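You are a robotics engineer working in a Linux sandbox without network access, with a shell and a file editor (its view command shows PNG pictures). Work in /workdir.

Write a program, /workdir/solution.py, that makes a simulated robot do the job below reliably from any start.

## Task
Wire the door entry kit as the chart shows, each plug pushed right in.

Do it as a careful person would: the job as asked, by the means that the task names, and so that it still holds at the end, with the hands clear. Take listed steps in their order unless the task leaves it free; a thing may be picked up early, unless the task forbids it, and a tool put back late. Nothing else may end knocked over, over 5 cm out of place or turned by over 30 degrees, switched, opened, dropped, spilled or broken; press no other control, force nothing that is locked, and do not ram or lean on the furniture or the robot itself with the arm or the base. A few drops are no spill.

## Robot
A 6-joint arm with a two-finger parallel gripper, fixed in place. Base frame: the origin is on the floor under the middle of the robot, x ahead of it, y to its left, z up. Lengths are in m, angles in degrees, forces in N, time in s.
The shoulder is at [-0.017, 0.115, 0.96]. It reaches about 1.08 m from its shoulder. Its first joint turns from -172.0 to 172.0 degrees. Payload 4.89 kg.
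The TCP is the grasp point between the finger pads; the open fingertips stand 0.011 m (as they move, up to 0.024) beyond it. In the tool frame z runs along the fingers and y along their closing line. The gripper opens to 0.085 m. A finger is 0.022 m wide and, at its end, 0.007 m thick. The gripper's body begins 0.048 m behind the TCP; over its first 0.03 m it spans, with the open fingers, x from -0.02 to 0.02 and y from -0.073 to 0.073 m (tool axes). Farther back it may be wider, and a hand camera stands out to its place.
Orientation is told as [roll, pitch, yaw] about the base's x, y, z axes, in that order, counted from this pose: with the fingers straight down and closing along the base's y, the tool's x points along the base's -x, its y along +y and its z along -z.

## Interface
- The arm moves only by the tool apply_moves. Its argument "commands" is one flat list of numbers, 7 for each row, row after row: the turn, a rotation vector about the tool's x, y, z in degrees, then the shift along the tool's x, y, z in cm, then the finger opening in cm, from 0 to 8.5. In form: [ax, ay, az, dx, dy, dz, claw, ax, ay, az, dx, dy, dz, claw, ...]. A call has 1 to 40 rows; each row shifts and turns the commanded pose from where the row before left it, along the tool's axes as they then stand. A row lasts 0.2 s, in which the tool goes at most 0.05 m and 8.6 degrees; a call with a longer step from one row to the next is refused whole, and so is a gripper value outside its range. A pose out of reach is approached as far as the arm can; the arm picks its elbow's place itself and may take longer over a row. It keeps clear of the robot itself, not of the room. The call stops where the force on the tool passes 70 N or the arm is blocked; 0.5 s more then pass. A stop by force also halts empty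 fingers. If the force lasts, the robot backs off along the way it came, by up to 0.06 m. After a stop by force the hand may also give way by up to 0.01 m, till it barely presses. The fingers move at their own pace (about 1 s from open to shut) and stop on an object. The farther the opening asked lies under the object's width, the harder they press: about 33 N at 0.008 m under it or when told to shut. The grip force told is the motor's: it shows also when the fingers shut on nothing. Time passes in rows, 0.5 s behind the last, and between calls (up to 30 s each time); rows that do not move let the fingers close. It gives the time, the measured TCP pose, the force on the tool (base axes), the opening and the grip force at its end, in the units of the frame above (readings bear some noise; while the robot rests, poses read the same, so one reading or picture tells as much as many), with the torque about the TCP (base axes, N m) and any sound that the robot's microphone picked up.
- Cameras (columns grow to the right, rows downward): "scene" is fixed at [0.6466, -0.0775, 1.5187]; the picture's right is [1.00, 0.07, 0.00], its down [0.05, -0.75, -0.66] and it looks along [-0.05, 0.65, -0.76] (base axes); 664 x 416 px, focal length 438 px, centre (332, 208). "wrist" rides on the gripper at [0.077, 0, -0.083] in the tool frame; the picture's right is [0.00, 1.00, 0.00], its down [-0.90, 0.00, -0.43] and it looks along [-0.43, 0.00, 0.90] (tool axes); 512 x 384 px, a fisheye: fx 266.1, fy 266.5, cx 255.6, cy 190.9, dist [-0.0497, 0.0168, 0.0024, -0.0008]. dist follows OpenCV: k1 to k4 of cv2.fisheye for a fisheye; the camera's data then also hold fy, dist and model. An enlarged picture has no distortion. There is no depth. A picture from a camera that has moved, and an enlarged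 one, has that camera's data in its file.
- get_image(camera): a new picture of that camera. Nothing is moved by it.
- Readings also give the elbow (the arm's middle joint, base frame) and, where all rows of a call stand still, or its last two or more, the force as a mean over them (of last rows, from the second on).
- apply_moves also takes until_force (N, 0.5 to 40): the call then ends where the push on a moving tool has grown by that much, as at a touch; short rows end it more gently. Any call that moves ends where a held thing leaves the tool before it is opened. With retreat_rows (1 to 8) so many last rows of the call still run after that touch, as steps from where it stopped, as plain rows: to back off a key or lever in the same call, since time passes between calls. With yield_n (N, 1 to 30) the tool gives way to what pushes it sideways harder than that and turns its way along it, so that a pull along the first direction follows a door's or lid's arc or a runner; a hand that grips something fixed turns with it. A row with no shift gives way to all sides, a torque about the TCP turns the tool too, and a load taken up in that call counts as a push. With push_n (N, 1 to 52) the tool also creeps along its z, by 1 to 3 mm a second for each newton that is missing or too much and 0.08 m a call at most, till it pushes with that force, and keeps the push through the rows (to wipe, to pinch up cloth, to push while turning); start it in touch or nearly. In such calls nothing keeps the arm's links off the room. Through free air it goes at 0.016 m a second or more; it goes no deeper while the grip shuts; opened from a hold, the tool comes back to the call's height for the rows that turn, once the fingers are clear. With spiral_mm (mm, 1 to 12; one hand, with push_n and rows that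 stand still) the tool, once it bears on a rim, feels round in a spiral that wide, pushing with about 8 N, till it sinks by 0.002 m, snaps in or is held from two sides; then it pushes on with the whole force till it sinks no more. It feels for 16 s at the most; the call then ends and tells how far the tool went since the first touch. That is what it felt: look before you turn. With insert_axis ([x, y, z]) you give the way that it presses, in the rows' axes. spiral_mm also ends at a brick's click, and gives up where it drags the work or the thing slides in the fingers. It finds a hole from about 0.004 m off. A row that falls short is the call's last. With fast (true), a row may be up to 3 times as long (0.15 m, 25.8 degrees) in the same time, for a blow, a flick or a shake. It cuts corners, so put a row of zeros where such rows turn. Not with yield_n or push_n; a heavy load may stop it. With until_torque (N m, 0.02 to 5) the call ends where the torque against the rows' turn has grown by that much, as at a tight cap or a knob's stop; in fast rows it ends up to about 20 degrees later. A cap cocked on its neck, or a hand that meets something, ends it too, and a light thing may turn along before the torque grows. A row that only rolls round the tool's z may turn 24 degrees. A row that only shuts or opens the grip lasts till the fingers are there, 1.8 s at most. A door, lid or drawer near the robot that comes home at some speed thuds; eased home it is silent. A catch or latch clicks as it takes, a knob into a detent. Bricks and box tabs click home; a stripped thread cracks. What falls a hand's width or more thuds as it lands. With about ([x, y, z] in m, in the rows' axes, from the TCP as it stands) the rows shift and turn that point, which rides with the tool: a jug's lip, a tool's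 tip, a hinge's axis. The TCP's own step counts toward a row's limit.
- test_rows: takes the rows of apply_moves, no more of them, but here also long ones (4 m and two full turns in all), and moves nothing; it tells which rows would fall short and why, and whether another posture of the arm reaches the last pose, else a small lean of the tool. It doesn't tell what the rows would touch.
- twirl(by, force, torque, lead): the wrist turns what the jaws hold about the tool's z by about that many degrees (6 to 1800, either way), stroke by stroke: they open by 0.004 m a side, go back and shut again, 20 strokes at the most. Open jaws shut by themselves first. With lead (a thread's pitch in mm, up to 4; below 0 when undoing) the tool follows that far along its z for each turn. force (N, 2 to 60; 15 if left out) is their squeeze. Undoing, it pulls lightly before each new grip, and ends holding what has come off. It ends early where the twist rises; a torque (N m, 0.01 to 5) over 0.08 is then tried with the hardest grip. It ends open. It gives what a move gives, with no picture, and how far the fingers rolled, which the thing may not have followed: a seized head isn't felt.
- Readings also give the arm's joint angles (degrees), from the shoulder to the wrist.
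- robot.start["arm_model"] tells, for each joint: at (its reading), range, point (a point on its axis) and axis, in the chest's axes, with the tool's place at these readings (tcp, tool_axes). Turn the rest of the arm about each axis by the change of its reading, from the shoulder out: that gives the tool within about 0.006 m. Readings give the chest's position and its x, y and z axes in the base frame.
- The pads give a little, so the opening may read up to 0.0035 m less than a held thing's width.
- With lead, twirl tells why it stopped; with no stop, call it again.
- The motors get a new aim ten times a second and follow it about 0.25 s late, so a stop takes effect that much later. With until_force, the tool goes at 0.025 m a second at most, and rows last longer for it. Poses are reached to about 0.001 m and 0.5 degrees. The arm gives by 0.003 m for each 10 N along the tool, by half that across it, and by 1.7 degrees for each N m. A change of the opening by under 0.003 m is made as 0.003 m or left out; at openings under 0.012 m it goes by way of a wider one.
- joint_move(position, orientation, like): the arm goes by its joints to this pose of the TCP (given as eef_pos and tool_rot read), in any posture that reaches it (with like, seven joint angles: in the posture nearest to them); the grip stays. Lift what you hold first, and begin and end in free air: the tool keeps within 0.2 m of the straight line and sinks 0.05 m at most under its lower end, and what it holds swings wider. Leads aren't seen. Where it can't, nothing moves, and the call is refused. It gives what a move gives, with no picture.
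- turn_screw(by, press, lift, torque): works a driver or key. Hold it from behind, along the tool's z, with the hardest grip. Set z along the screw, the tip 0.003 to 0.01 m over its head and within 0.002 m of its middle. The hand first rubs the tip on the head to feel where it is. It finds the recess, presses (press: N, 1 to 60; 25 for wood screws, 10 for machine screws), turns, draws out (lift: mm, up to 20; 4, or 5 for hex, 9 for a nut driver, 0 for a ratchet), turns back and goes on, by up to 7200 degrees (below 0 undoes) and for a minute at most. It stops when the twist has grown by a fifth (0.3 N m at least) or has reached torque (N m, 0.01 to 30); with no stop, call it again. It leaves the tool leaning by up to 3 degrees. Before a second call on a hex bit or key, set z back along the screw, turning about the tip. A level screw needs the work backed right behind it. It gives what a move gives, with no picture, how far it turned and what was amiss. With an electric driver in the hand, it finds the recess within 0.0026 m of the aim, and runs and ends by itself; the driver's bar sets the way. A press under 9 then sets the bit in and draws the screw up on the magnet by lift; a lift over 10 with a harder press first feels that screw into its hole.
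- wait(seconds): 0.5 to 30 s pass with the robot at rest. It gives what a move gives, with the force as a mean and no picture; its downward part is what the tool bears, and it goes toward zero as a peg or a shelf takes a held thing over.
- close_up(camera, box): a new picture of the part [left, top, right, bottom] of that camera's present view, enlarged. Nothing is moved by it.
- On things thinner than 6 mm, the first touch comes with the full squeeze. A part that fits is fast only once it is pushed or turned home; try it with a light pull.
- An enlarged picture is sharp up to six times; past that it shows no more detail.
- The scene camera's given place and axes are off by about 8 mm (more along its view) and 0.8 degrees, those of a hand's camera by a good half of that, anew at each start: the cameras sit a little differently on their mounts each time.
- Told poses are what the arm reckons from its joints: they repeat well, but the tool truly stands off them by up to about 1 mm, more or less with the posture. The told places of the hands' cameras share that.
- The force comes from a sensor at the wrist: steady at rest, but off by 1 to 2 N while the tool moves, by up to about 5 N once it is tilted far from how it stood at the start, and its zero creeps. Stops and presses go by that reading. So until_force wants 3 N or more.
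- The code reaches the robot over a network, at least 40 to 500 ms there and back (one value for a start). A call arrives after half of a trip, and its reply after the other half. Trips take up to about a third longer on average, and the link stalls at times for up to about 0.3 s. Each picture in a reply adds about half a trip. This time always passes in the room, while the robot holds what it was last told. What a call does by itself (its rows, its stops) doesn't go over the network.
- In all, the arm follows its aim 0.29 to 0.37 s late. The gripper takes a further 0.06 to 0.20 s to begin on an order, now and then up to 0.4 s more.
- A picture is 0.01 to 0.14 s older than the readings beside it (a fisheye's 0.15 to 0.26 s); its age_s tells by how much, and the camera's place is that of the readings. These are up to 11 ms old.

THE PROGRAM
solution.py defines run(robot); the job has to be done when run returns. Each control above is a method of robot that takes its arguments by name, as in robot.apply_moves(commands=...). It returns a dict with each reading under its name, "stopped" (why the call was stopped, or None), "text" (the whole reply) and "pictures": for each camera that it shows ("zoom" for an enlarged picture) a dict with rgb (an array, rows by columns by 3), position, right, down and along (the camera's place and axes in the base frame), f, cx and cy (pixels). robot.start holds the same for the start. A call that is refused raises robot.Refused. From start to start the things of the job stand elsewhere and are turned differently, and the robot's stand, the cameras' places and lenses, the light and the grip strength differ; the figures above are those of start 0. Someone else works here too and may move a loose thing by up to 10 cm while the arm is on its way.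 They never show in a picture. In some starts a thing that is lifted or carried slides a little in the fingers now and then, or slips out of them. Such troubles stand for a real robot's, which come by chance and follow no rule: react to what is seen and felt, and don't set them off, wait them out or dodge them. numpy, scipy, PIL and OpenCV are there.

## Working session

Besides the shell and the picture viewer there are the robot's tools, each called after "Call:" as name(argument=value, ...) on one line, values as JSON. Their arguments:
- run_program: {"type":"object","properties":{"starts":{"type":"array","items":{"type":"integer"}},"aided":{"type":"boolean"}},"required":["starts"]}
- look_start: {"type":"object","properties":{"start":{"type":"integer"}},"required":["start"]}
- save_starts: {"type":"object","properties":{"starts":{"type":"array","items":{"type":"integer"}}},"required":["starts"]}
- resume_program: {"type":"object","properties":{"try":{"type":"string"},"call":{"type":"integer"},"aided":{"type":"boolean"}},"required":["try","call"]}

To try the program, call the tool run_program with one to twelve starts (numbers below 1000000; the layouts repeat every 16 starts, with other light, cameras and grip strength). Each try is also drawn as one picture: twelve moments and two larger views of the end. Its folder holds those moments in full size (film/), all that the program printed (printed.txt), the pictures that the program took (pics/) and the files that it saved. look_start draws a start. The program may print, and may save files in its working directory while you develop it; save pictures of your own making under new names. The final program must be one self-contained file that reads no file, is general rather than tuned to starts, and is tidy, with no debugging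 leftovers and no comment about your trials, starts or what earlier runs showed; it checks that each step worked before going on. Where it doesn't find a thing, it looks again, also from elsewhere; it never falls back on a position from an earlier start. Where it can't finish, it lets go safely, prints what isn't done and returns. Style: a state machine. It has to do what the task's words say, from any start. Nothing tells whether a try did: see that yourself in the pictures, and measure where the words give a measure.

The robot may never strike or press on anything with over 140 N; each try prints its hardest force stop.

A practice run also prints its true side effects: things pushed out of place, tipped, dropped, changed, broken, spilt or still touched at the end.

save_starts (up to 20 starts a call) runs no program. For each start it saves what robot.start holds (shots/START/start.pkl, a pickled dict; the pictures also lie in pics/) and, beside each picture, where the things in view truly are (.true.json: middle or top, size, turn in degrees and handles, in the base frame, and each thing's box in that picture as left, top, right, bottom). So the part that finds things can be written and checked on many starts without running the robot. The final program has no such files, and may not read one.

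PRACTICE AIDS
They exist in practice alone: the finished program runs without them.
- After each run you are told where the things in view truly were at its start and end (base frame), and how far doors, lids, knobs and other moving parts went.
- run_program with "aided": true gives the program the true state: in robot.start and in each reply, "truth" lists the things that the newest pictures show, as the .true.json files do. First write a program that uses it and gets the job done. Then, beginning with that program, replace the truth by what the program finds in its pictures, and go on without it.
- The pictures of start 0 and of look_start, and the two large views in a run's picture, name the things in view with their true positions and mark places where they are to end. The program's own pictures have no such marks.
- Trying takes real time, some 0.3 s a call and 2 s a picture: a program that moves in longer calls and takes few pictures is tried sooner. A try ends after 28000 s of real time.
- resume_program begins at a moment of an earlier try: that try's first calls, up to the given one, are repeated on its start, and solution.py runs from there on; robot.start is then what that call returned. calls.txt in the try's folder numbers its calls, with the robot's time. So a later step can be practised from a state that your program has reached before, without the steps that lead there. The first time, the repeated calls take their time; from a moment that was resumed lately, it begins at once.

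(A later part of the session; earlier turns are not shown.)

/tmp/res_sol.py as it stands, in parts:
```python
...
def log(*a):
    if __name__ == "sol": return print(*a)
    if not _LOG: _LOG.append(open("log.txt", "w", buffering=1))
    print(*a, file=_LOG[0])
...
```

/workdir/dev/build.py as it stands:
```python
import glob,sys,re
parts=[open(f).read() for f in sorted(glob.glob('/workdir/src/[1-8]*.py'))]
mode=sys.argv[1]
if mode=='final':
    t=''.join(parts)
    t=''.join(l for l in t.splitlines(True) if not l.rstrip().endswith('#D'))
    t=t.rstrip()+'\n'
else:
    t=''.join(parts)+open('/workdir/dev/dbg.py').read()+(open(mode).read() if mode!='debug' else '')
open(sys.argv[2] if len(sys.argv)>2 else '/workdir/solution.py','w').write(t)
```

Call:
run_program(starts=[60,61,62,63,64,65,66,67,68,69,70,71])

```text
start 60: the program ran to its end; ended at 1265 s after 565 calls; force stops 0; side effects: none; picture: runs/035_start60/film.png
truly, at the start (base frame, m): red lead middle [0.473, 0.503, 0.743]; red plug middle [0.492, 0.619, 0.747], turned -33.0 degrees; red plug middle [0.568, 0.569, 0.747], turned -34.0 degrees; blue lead middle [0.575, 0.42, 0.743]; blue plug middle [0.643, 0.519, 0.747], turned -55.0 degrees; blue plug middle [0.686, 0.439, 0.747], turned -57.0 degrees; green lead middle [0.374, 0.529, 0.744]; green plug middle [0.435, 0.629, 0.747], turned -53.0 degrees; green plug middle [0.488, 0.554, 0.747], turned -56.0 degrees; yellow lead middle [0.705, 0.189, 0.743]; yellow plug middle [0.769, 0.286, 0.747], turned -55.0 degrees; yellow plug middle [0.818, 0.213, 0.747], turned -57.0 degrees; orange lead middle [0.633, 0.275, 0.743]; orange plug middle [0.688, 0.387, 0.747], turned -43.0 degrees; orange plug middle [0.732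, 0.311, 0.747], turned -44.0 degrees; white lead middle [0.567, 0.446, 0.744]
truly, at the end (base frame, m): red lead middle [0.505, 0.579, 0.756]; red plug middle [0.645, 0.561, 0.774], turned -47.0 degrees; red plug middle [0.497, 0.71, 0.774], turned -45.0 degrees; blue lead middle [0.555, 0.519, 0.756]; blue plug middle [0.55, 0.657, 0.774], turned -44.0 degrees; blue plug middle [0.697, 0.51, 0.774], turned -45.0 degrees; green lead middle [0.636, 0.505, 0.757]; green plug middle [0.723, 0.485, 0.774], turned -44.0 degrees; green plug middle [0.599, 0.608, 0.774], turned -45.0 degrees; yellow lead middle [0.703, 0.396, 0.763]; yellow plug middle [0.821, 0.386, 0.774], turned -45.0 degrees; yellow plug middle [0.671, 0.536, 0.775], turned -45.0 degrees; orange lead middle [0.79, 0.369, 0.753]; orange plug middle [0.871, 0.336, 0.774], turned -45.0 degrees; orange plug middle [0.748, 0.459, 0.774], turned -45.0 degrees; white lead middle [0.784, 0.311, 0.756]
The white plug is set down again.
All six leads are wired.

start 61: the program ran to its end; ended at 1039 s after 549 calls; force stops 0; side effects: none; picture: runs/035_start61/film.png
truly, at the start (base frame, m): red lead middle [0.43, 0.468, 0.744]; red plug middle [0.478, 0.574, 0.747], turned -47.0 degrees; red plug middle [0.539, 0.508, 0.747], turned -47.0 degrees; blue lead middle [0.594, 0.359, 0.743]; blue plug middle [0.644, 0.467, 0.747], turned -50.0 degrees; blue plug middle [0.707, 0.388, 0.747], turned -50.0 degrees; green lead middle [0.3, 0.682, 0.743]; green plug middle [0.356, 0.784, 0.747], turned -52.0 degrees; green plug middle [0.412, 0.714, 0.747], turned -52.0 degrees; yellow lead middle [0.695, 0.188, 0.743]; yellow plug middle [0.744, 0.294, 0.747], turned -43.0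 degrees; yellow plug middle [0.803, 0.228, 0.747], turned -48.0 degrees; orange lead middle [0.679, 0.309, 0.744]; orange plug middle [0.672, 0.426, 0.747], turned -18.0 degrees; orange plug middle [0.757, 0.395, 0.747], turned -19.0 degrees; white lead middle [0.508, 0.479, 0.743]
truly, at the end (base frame, m): red lead middle [0.487, 0.603, 0.753]; red plug middle [0.611, 0.596, 0.774], turned -44.0 degrees; red plug middle [0.462, 0.745, 0.774], turned -46.0 degrees; blue lead middle [0.525, 0.575, 0.76]; blue plug middle [0.662, 0.545, 0.774], turned -44.0 degrees; blue plug middle [0.515, 0.693, 0.774], turned -45.0 degrees; green lead middle [0.554, 0.55, 0.766]; green plug middle [0.687, 0.52, 0.774], turned -45.0 degrees; green plug middle [0.564, 0.643, 0.774], turned -46.0 degrees; yellow lead middle [0.646, 0.427, 0.762]; yellow plug middle [0.636, 0.571, 0.774], turned -45.0 degrees; yellow plug middle [0.786, 0.421, 0.774], turned -46.0 degrees; orange lead middle [0.703, 0.364, 0.755]; orange plug middle [0.713, 0.495, 0.774], turned -45.0 degrees; orange plug middle [0.835, 0.372, 0.774], turned -46.0 degrees; white lead middle [0.746, 0.327, 0.757]
All six leads are wired.

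start 62: the program ran to its end; ended at 1071 s after 549 calls; force stops 0; side effects: none; picture: runs/035_start62/film.png
truly, at the start (base frame, m): red lead middle [0.294, 0.509, 0.743]; red plug middle [0.344, 0.614, 0.747], turned -48.0 degrees; red plug middle [0.404, 0.547, 0.747], turned -48.0 degrees; blue lead middle [0.504, 0.355, 0.744]; blue plug middle [0.552, 0.461, 0.747], turned -47.0 degrees; blue plug middle [0.613, 0.395, 0.747], turned -47.0 degrees; green lead middle [0.296, 0.638, 0.743]; green plug middle [0.338, 0.742, 0.747], turned -41.0 degrees; green plug middle [0.407, 0.683, 0.747], turned -41.0 degrees; yellow lead middle [0.698, 0.1, 0.743]; yellow plug middle [0.692, 0.216, 0.747], turned -20.0 degrees; yellow plug middle [0.777, 0.186, 0.747], turned -20.0 degrees; orange lead middle [0.576, 0.346, 0.743]; orange plug middle [0.608, 0.458, 0.747], turned -39.0 degrees; orange plug middle [0.678, 0.401, 0.747], turned -39.0 degrees; white lead middle [0.444, 0.461, 0.743]
truly, at the end (base frame, m): red lead middle [0.411, 0.607, 0.76]; red plug middle [0.54, 0.596, 0.774], turned -44.0 degrees; red plug middle [0.391, 0.745, 0.774], turned -46.0 degrees; blue lead middle [0.45, 0.555, 0.754]; blue plug middle [0.444, 0.693, 0.774], turned -45.0 degrees; blue plug middle [0.591, 0.546, 0.774], turned -46.0 degrees; green lead middle [0.48, 0.545, 0.762]; green plug middle [0.616, 0.52, 0.774], turned -45.0 degrees; green plug middle [0.493, 0.643, 0.773], turned -46.0 degrees; yellow lead middle [0.58, 0.429, 0.759]; yellow plug middle [0.715, 0.421, 0.774], turned -45.0 degrees; yellow plug middle [0.565, 0.571, 0.774], turned -45.0 degrees; orange lead middle [0.676, 0.414, 0.759]; orange plug middle [0.765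, 0.372, 0.774], turned -45.0 degrees; orange plug middle [0.642, 0.495, 0.774], turned -45.0 degrees; white lead middle [0.687, 0.329, 0.756]
All six leads are wired.

start 63: the program ran to its end; ended at 1263 s after 563 calls; force stops 0; side effects: none; picture: runs/035_start63/film.png
truly, at the start (base frame, m): red lead middle [0.342, 0.464, 0.744]; red plug middle [0.357, 0.581, 0.747], turned -31.0 degrees; red plug middle [0.434, 0.534, 0.747], turned -32.0 degrees; blue lead middle [0.491, 0.405, 0.744]; blue plug middle [0.537, 0.511, 0.747], turned -46.0 degrees; blue plug middle [0.599, 0.446, 0.747], turned -46.0 degrees; green lead middle [0.122, 0.67, 0.743]; green plug middle [0.22, 0.732, 0.747], turned -80.0 degrees; green plug middle [0.235, 0.644, 0.747], turned -80.0 degrees; yellow lead middle [0.592, 0.208, 0.743]; yellow plug middle [0.675, 0.29, 0.747], turned -68.0 degrees; yellow plug middle [0.708, 0.206, 0.747], turned -68.0 degrees; orange lead middle [0.468, 0.321, 0.742]; orange plug middle [0.513, 0.428, 0.747], turned -45.0 degrees; orange plug middle [0.576, 0.363, 0.747], turned -46.0 degrees; white lead middle [0.374, 0.469, 0.743]
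truly, at the end (base frame, m): red lead middle [0.381, 0.638, 0.756]; red plug middle [0.505, 0.632, 0.774], turned -45.0 degrees; red plug middle [0.356, 0.78, 0.774], turned -45.0 degrees; blue lead middle [0.414, 0.59, 0.756]; blue plug middle [0.408, 0.728, 0.774], turned -45.0 degrees; blue plug middle [0.556, 0.581, 0.774], turned -45.0 degrees; green lead middle [0.45, 0.546, 0.756]; green plug middle [0.458, 0.679, 0.774], turned -45.0 degrees; green plug middle [0.581, 0.556, 0.774], turned -46.0 degrees; yellow lead middle [0.546, 0.463, 0.761]; yellow plug middle [0.68, 0.457, 0.774], turned -20.0 degrees; yellow plug middle [0.53, 0.606, 0.774], turned -45.0 degrees; orange lead middle [0.6, 0.396, 0.755]; orange plug middle [0.606, 0.53, 0.774], turned -45.0 degrees; orange plug middle [0.729, 0.407, 0.774], turned -46.0 degrees; white lead middle [0.654, 0.364, 0.759]
All six leads are wired.

start 64: the program ran to its end; ended at 1050 s after 536 calls; force stops 0; side effects: none; picture: runs/035_start64/film.png
truly, at the start (base frame, m): red lead middle [0.415, 0.615, 0.744]; red plug middle [0.489, 0.715, 0.747], turned -57.0 degrees; red plug middle [0.523, 0.629, 0.747], turned -52.0 degrees; blue lead middle [0.584, 0.486, 0.746]; blue plug middle [0.608, 0.575, 0.747], turned -21.0 degrees; blue plug middle [0.692, 0.543, 0.747], turned -21.0 degrees; green lead middle [0.37, 0.687, 0.744]; green plug middle [0.391, 0.807, 0.747], turned -29.0 degrees; green plug middle [0.463, 0.748, 0.747], turned -29.0 degrees; yellow lead middle [0.738, 0.216, 0.743]; yellow plug middle [0.726, 0.332, 0.747], turned -17.0 degrees; yellow plug middle [0.812, 0.306, 0.747], turned -17.0 degrees; orange lead middle [0.494, 0.425, 0.742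]; orange plug middle [0.592, 0.487, 0.747], turned -81.0 degrees; orange plug middle [0.606, 0.398, 0.747], turned -81.0 degrees; white lead middle [0.481, 0.555, 0.744]
truly, at the end (base frame, m): red lead middle [0.43, 0.726, 0.764]; red plug middle [0.575, 0.703, 0.774], turned -45.0 degrees; red plug middle [0.427, 0.851, 0.774], turned -45.0 degrees; blue lead middle [0.479, 0.673, 0.757]; blue plug middle [0.479, 0.798, 0.774], turned -43.0 degrees; blue plug middle [0.626, 0.652, 0.774], turned -45.0 degrees; green lead middle [0.519, 0.618, 0.756]; green plug middle [0.529, 0.749, 0.774], turned -44.0 degrees; green plug middle [0.652, 0.626, 0.774], turned -45.0 degrees; yellow lead middle [0.608, 0.537, 0.761]; yellow plug middle [0.601, 0.677, 0.774], turned -44.0 degrees; yellow plug middle [0.751, 0.527, 0.775], turned -45.0 degrees; orange lead middle [0.721, 0.511, 0.757]; orange plug middle [0.8, 0.478, 0.774], turned -44.0 degrees; orange plug middle [0.677, 0.601, 0.775], turned -45.0 degrees; white lead middle [0.709, 0.446, 0.757]
All six leads are wired.

start 65: the program ran to its end; ended at 993 s after 550 calls; force stops 0; side effects: none; picture: runs/035_start65/film.png
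truly, at the start (base frame, m): red lead middle [0.326, 0.591, 0.743]; red plug middle [0.366, 0.7, 0.747], turned -43.0 degrees; red plug middle [0.432, 0.639, 0.747], turned -43.0 degrees; blue lead middle [0.496, 0.414, 0.743]; blue plug middle [0.545, 0.517, 0.747], turned -47.0 degrees; blue plug middle [0.607, 0.452, 0.747], turned -53.0 degrees; green lead middle [0.227, 0.626, 0.743]; green plug middle [0.223, 0.742, 0.747], turned -21.0 degrees; green plug middle [0.307, 0.711, 0.747], turned -21.0 degrees; yellow lead middle [0.622, 0.188, 0.743]; yellow plug middle [0.689, 0.283, 0.747], turned -58.0 degrees; yellow plug middle [0.737, 0.207, 0.747], turned -58.0 degrees; orange lead middle [0.537, 0.309, 0.743]; orange plug middle [0.621, 0.394, 0.747], turned -63.0 degrees; orange plug middle [0.65, 0.31, 0.747], turned -68.0 degrees; white lead middle [0.388, 0.428, 0.743]
truly, at the end (base frame, m): red lead middle [0.362, 0.661, 0.756]; red plug middle [0.505, 0.632, 0.774], turned -45.0 degrees; red plug middle [0.356, 0.781, 0.774], turned -46.0 degrees; blue lead middle [0.414, 0.59, 0.754]; blue plug middle [0.409, 0.728, 0.774], turned -44.0 degrees; blue plug middle [0.555, 0.581, 0.774], turned -45.0 degrees; green lead middle [0.483, 0.594, 0.76]; green plug middle [0.581, 0.555, 0.774], turned -45.0 degrees; green plug middle [0.458, 0.679, 0.774], turned -45.0 degrees; yellow lead middle [0.548, 0.464, 0.755]; yellow plug middle [0.68, 0.456, 0.773], turned -45.0 degrees; yellow plug middle [0.53, 0.607, 0.774], turned -45.0 degrees; orange lead middle [0.632, 0.424, 0.757]; orange plug middle [0.73, 0.407, 0.774], turned -44.0 degrees; orange plug middle [0.606, 0.53, 0.774], turned -45.0 degrees; white lead middle [0.651, 0.362, 0.757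]
All six leads are wired.

start 66: the program ran to its end; ended at 1034 s after 532 calls; force stops 0; side effects: none; picture: runs/035_start66/film.png
truly, at the start (base frame, m): red lead middle [0.406, 0.506, 0.741]; red plug middle [0.408, 0.629, 0.747], turned -22.0 degrees; red plug middle [0.491, 0.579, 0.749], turned -22.0 degrees; blue lead middle [0.52, 0.537, 0.744]; blue plug middle [0.548, 0.657, 0.747], turned -43.0 degrees; blue plug middle [0.611, 0.593, 0.747], turned -45.0 degrees; green lead middle [0.368, 0.699, 0.743]; green plug middle [0.34, 0.812, 0.747], turned -9.0 degrees; green plug middle [0.429, 0.799, 0.747], turned -9.0 degrees; yellow lead middle [0.592, 0.306, 0.741]; yellow plug middle [0.677, 0.386, 0.747], turned -68.0 degrees; yellow plug middle [0.708, 0.302, 0.747], turned -69.0 degrees; orange lead middle [0.613, 0.424, 0.743]; orange plug middle [0.656, 0.532, 0.747], turned -44.0 degrees; orange plug middle [0.72, 0.469, 0.747], turned -44.0 degrees; white lead middle [0.477, 0.573, 0.743]
truly, at the end (base frame, m): red lead middle [0.435, 0.722, 0.756]; red plug middle [0.575, 0.702, 0.774], turned -44.0 degrees; red plug middle [0.427, 0.851, 0.774], turned -45.0 degrees; blue lead middle [0.504, 0.656, 0.755]; blue plug middle [0.626, 0.652, 0.774], turned -45.0 degrees; blue plug middle [0.479, 0.799, 0.774], turned -46.0 degrees; green lead middle [0.523, 0.65, 0.766]; green plug middle [0.652, 0.626, 0.774], turned -45.0 degrees; green plug middle [0.529, 0.749, 0.774], turned -45.0 degrees; yellow lead middle [0.611, 0.534, 0.758]; yellow plug middle [0.601, 0.677, 0.775], turned -45.0 degrees; yellow plug middle [0.751, 0.527, 0.774], turned -46.0 degrees; orange lead middle [0.668, 0.47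, 0.754]; orange plug middle [0.677, 0.6, 0.774], turned -44.0 degrees; orange plug middle [0.8, 0.478, 0.774], turned -45.0 degrees; white lead middle [0.718, 0.435, 0.757]
All six leads are wired.

start 67: the program ran to its end; ended at 1408 s after 636 calls; force stops 0; side effects: none; picture: runs/035_start67/film.png
truly, at the start (base frame, m): red lead middle [0.409, 0.431, 0.744]; red plug middle [0.462, 0.541, 0.747], turned -47.0 degrees; red plug middle [0.517, 0.461, 0.747], turned -47.0 degrees; blue lead middle [0.591, 0.322, 0.743]; blue plug middle [0.607, 0.437, 0.747], turned -31.0 degrees; blue plug middle [0.684, 0.391, 0.747], turned -31.0 degrees; green lead middle [0.33, 0.589, 0.743]; green plug middle [0.407, 0.676, 0.747], turned -64.0 degrees; green plug middle [0.446, 0.595, 0.747], turned -64.0 degrees; yellow lead middle [0.664, 0.101, 0.741]; yellow plug middle [0.726, 0.199, 0.747], turned -55.0 degrees; yellow plug middle [0.778, 0.125, 0.747], turned -55.0 degrees; orange lead middle [0.675, 0.247, 0.743]; orange plug middle [0.712, 0.357, 0.747], turned -41.0 degrees; orange plug middle [0.78, 0.298, 0.747], turned -41.0 degrees; white lead middle [0.497, 0.431, 0.743]
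truly, at the end (base frame, m): red lead middle [0.435, 0.579, 0.755]; red plug middle [0.575, 0.561, 0.774], turned -45.0 degrees; red plug middle [0.427, 0.71, 0.774], turned -45.0 degrees; blue lead middle [0.529, 0.569, 0.756]; blue plug middle [0.626, 0.51, 0.774], turned -45.0 degrees; blue plug middle [0.479, 0.658, 0.774], turned -45.0 degrees; green lead middle [0.526, 0.528, 0.761]; green plug middle [0.651, 0.485, 0.774], turned -45.0 degrees; green plug middle [0.528, 0.608, 0.774], turned -45.0 degrees; yellow lead middle [0.611, 0.393, 0.758]; yellow plug middle [0.6, 0.536, 0.774], turned -45.0 degrees; yellow plug middle [0.75, 0.386, 0.775], turned -46.0 degrees; orange lead middle [0.669, 0.326, 0.755]; orange plug middle [0.677, 0.459, 0.774], turned -44.0 degrees; orange plug middle [0.8, 0.337, 0.774], turned -45.0 degrees; white lead middle [0.709, 0.294, 0.758]
All six leads are wired.

start 68: the program ran to its end; ended at 1193 s after 573 calls; force stops 0; side effects: none; picture: runs/035_start68/film.png
truly, at the start (base frame, m): red lead middle [0.417, 0.551, 0.743]; red plug middle [0.475, 0.652, 0.747], turned -53.0 degrees; red plug middle [0.53, 0.58, 0.747], turned -53.0 degrees; blue lead middle [0.567, 0.435, 0.744]; blue plug middle [0.612, 0.543, 0.747], turned -46.0 degrees; blue plug middle [0.675, 0.478, 0.747], turned -46.0 degrees; green lead middle [0.362, 0.712, 0.743]; green plug middle [0.428, 0.808, 0.747], turned -58.0 degrees; green plug middle [0.476, 0.732, 0.747], turned -58.0 degrees; yellow lead middle [0.811, 0.236, 0.743]; yellow plug middle [0.887, 0.324, 0.747], turned -64.0 degrees; yellow plug middle [0.927, 0.243, 0.747], turned -64.0 degrees; orange lead middle [0.629, 0.345, 0.743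]; orange plug middle [0.701, 0.436, 0.747], turned -61.0 degrees; orange plug middle [0.744, 0.357, 0.747], turned -61.0 degrees; white lead middle [0.543, 0.471, 0.743]
truly, at the end (base frame, m): red lead middle [0.505, 0.64, 0.757]; red plug middle [0.497, 0.78, 0.775], turned -45.0 degrees; red plug middle [0.645, 0.632, 0.774], turned -46.0 degrees; blue lead middle [0.558, 0.587, 0.756]; blue plug middle [0.55, 0.728, 0.774], turned -44.0 degrees; blue plug middle [0.697, 0.581, 0.774], turned -46.0 degrees; green lead middle [0.588, 0.549, 0.756]; green plug middle [0.599, 0.679, 0.774], turned -45.0 degrees; green plug middle [0.722, 0.556, 0.774], turned -45.0 degrees; yellow lead middle [0.693, 0.463, 0.757]; yellow plug middle [0.821, 0.457, 0.774], turned -45.0 degrees; yellow plug middle [0.671, 0.607, 0.774], turned -45.0 degrees; orange lead middle [0.793, 0.437, 0.754]; orange plug middle [0.871, 0.407, 0.774], turned -45.0 degrees; orange plug middle [0.748, 0.53, 0.774], turned -45.0 degrees; white lead middle [0.778, 0.368, 0.758]
The red plug is set down again.
All six leads are wired.

start 69: the program ran to its end; ended at 1086 s after 553 calls; force stops 0; side effects: none; picture: runs/035_start69/film.png
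truly, at the start (base frame, m): red lead middle [0.371, 0.59, 0.744]; red plug middle [0.429, 0.692, 0.747], turned -50.0 degrees; red plug middle [0.481, 0.622, 0.747], turned -53.0 degrees; blue lead middle [0.531, 0.399, 0.743]; blue plug middle [0.589, 0.5, 0.747], turned -53.0 degrees; blue plug middle [0.643, 0.429, 0.747], turned -53.0 degrees; green lead middle [0.374, 0.612, 0.743]; green plug middle [0.393, 0.72, 0.747], turned -39.0 degrees; green plug middle [0.479, 0.677, 0.747], turned -36.0 degrees; yellow lead middle [0.635, 0.233, 0.743]; yellow plug middle [0.666, 0.345, 0.747], turned -38.0 degrees; yellow plug middle [0.737, 0.289, 0.747], turned -38.0 degrees; orange lead middle [0.658, 0.342, 0.743]; orange plug middle [0.734, 0.43, 0.747], turned -64.0 degrees; orange plug middle [0.774, 0.349, 0.747], turned -64.0 degrees; white lead middle [0.487, 0.437, 0.744]
truly, at the end (base frame, m): red lead middle [0.436, 0.639, 0.755]; red plug middle [0.427, 0.78, 0.774], turned -44.0 degrees; red plug middle [0.575, 0.632, 0.774], turned -46.0 degrees; blue lead middle [0.484, 0.59, 0.756]; blue plug middle [0.479, 0.728, 0.774], turned -44.0 degrees; blue plug middle [0.626, 0.581, 0.774], turned -46.0 degrees; green lead middle [0.553, 0.548, 0.763]; green plug middle [0.652, 0.556, 0.774], turned -45.0 degrees; green plug middle [0.528, 0.679, 0.774], turned -46.0 degrees; yellow lead middle [0.608, 0.474, 0.757]; yellow plug middle [0.75, 0.456, 0.774], turned -44.0 degrees; yellow plug middle [0.6, 0.607, 0.774], turned -46.0 degrees; orange lead middle [0.718, 0.422, 0.766]; orange plug middle [0.8, 0.407, 0.774], turned -45.0 degrees; orange plug middle [0.677, 0.53, 0.774], turned -45.0 degrees; white lead middle [0.728, 0.362, 0.755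]
All six leads are wired.

start 70: the program ran to its end; ended at 993 s after 544 calls; force stops 0; side effects: none; picture: runs/035_start70/film.png
truly, at the start (base frame, m): red lead middle [0.267, 0.639, 0.743]; red plug middle [0.335, 0.734, 0.747], turned -59.0 degrees; red plug middle [0.381, 0.657, 0.747], turned -59.0 degrees; blue lead middle [0.461, 0.51, 0.744]; blue plug middle [0.464, 0.625, 0.747], turned -26.0 degrees; blue plug middle [0.547, 0.589, 0.747], turned -25.0 degrees; green lead middle [0.244, 0.725, 0.744]; green plug middle [0.212, 0.837, 0.747], turned -7.0 degrees; green plug middle [0.302, 0.826, 0.747], turned -7.0 degrees; yellow lead middle [0.68, 0.316, 0.743]; yellow plug middle [0.748, 0.41, 0.747], turned -58.0 degrees; yellow plug middle [0.795, 0.334, 0.747], turned -58.0 degrees; orange lead middle [0.563, 0.41, 0.743]; orange plug middle [0.641, 0.496, 0.747], turned -65.0 degrees; orange plug middle [0.679, 0.414, 0.747], turned -65.0 degrees; white lead middle [0.414, 0.577, 0.743]
truly, at the end (base frame, m): red lead middle [0.36, 0.726, 0.764]; red plug middle [0.504, 0.703, 0.774], turned -45.0 degrees; red plug middle [0.356, 0.851, 0.775], turned -45.0 degrees; blue lead middle [0.414, 0.659, 0.755]; blue plug middle [0.408, 0.799, 0.774], turned -44.0 degrees; blue plug middle [0.555, 0.652, 0.774], turned -46.0 degrees; green lead middle [0.448, 0.618, 0.756]; green plug middle [0.458, 0.749, 0.774], turned -44.0 degrees; green plug middle [0.581, 0.626, 0.774], turned -45.0 degrees; yellow lead middle [0.544, 0.535, 0.759]; yellow plug middle [0.68, 0.527, 0.774], turned -45.0 degrees; yellow plug middle [0.53, 0.677, 0.774], turned -45.0 degrees; orange lead middle [0.6, 0.468, 0.754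]; orange plug middle [0.606, 0.601, 0.774], turned -45.0 degrees; orange plug middle [0.729, 0.478, 0.773], turned -46.0 degrees; white lead middle [0.636, 0.438, 0.761]
All six leads are wired.

start 71: the program ran to its end; ended at 998 s after 549 calls; force stops 0; side effects: none; picture: runs/035_start71/film.png
truly, at the start (base frame, m): red lead middle [0.367, 0.511, 0.741]; red plug middle [0.4, 0.621, 0.747], turned -41.0 degrees; red plug middle [0.471, 0.565, 0.747], turned -40.0 degrees; blue lead middle [0.555, 0.466, 0.743]; blue plug middle [0.598, 0.574, 0.747], turned -45.0 degrees; blue plug middle [0.662, 0.511, 0.747], turned -45.0 degrees; green lead middle [0.313, 0.611, 0.742]; green plug middle [0.306, 0.727, 0.747], turned -19.0 degrees; green plug middle [0.391, 0.697, 0.747], turned -19.0 degrees; yellow lead middle [0.743, 0.206, 0.743]; yellow plug middle [0.718, 0.32, 0.747], turned -10.0 degrees; yellow plug middle [0.807, 0.304, 0.747], turned -10.0 degrees; orange lead middle [0.633, 0.326, 0.743]; orange plug middle [0.644, 0.441, 0.747], turned -28.0 degrees; orange plug middle [0.723, 0.399, 0.747], turned -28.0 degrees; white lead middle [0.441, 0.549, 0.743]
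truly, at the end (base frame, m): red lead middle [0.47, 0.756, 0.755]; red plug middle [0.575, 0.703, 0.774], turned -45.0 degrees; red plug middle [0.426, 0.851, 0.774], turned -45.0 degrees; blue lead middle [0.485, 0.66, 0.754]; blue plug middle [0.479, 0.799, 0.774], turned -44.0 degrees; blue plug middle [0.626, 0.652, 0.774], turned -45.0 degrees; green lead middle [0.56, 0.665, 0.759]; green plug middle [0.651, 0.626, 0.774], turned -45.0 degrees; green plug middle [0.528, 0.75, 0.774], turned -45.0 degrees; yellow lead middle [0.608, 0.554, 0.76]; yellow plug middle [0.751, 0.528, 0.774], turned -45.0 degrees; yellow plug middle [0.601, 0.677, 0.774], turned -45.0 degrees; orange lead middle [0.668, 0.469, 0.755]; orange plug middle [0.677, 0.601, 0.774], turned -44.0 degrees; orange plug middle [0.8, 0.478, 0.774], turned -45.0 degrees; white lead middle [0.711, 0.434, 0.757]
All six leads are wired.
```

```bash
cd /workdir && python3 dev/build.py final; python3 - <<'E'
import glob,re,numpy as np
D=[];G=[];F=[]
for d in sorted(glob.glob('runs/035_*')):
    first={};ver=False;last={};ev=[]
    for l in open(d+'/log.txt'):
        w=l.replace('[',' ').replace(']',' ').replace('port ','p').split()
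        if not w: continue
        if w[0]=='verify': ver=True
        if w[0]=='release': ver=False
        if w[0]=='gap': (last if ver else first)[w[1]]=-float(w[3])-15.5
        if w[0]=='press': F.append(-float(w[6]))
        if w[0]=='grip' and float(w[1])>0.0152: ev.append('EDGE')
        if w[0] in('MISS','NOSNAP','FEEL','PUTDOWN','HOOKED','LOST','EMPTY','HEARD','TUG'): ev.append(w[0])
        if w[0]=='DOUBTFUL' and w[1]!='set()': ev.append(' '.join(w))
    df=[last[k]-first[k] for k in last];D+=df;G+=list(last.values())
    print(d,len(last),'max gap %.1f'%max(last.values()),'diff %.1f..%.1f'%(min(df),max(df)),ev)
print(np.std(D),np.percentile(D,[0,5,50,95,100]),np.percentile(G,[0,5,50,95,100]),max(F))
E
```

```text
runs/035_start60 12 max gap -0.2 diff -0.1..0.9 ['PUTDOWN']
runs/035_start61 12 max gap 0.6 diff -0.4..0.8 []
runs/035_start62 12 max gap 0.0 diff -0.5..0.4 []
runs/035_start63 12 max gap 0.1 diff -0.3..0.7 []
runs/035_start64 12 max gap 0.3 diff -0.1..0.6 []
runs/035_start65 12 max gap 0.3 diff -0.6..0.3 []
runs/035_start66 12 max gap 0.2 diff -0.1..0.6 []
runs/035_start67 12 max gap 0.2 diff -0.5..0.4 ['TUG']
runs/035_start68 12 max gap 0.2 diff -0.4..0.8 ['PUTDOWN']
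runs/035_start69 12 max gap 0.1 diff -0.5..0.3 []
runs/035_start70 12 max gap 0.1 diff -0.6..0.4 []
runs/035_start71 12 max gap 0.2 diff -0.5..0.7 []
0.27478597170691504 [-0.6   -0.4    0.1    0.585  0.9  ] [-1.5   -1.185 -0.5    0.2    0.6  ] 32.6
```

```bash
cd /workdir && cmp solution.py /tmp/final_b.py && cp solution.py final_b.py && grep -n "#D\|log(\|pickle\|open(\|truth\|\.last\b" solution.py; python3 -m pyflakes solution.py 2>&1 | head; tail -14 solution.py
```

```text
python3.13: No module named pyflakes
        missing = [f"{colour} lead to {name}" for colour in COLOURS for name in self.open_sockets(colour)]
        print("Not done: " + ", ".join(missing) if missing else "All six leads are wired.")
        return None


def run(robot):
    job = Job(robot)
    state = job.locate
    while state is not None:
        try:
            state = state()
        except (robot.Refused, ValueError) as fault:
            print(f"Step '{state.__name__}' failed: {fault}")
            state = job.recover
```

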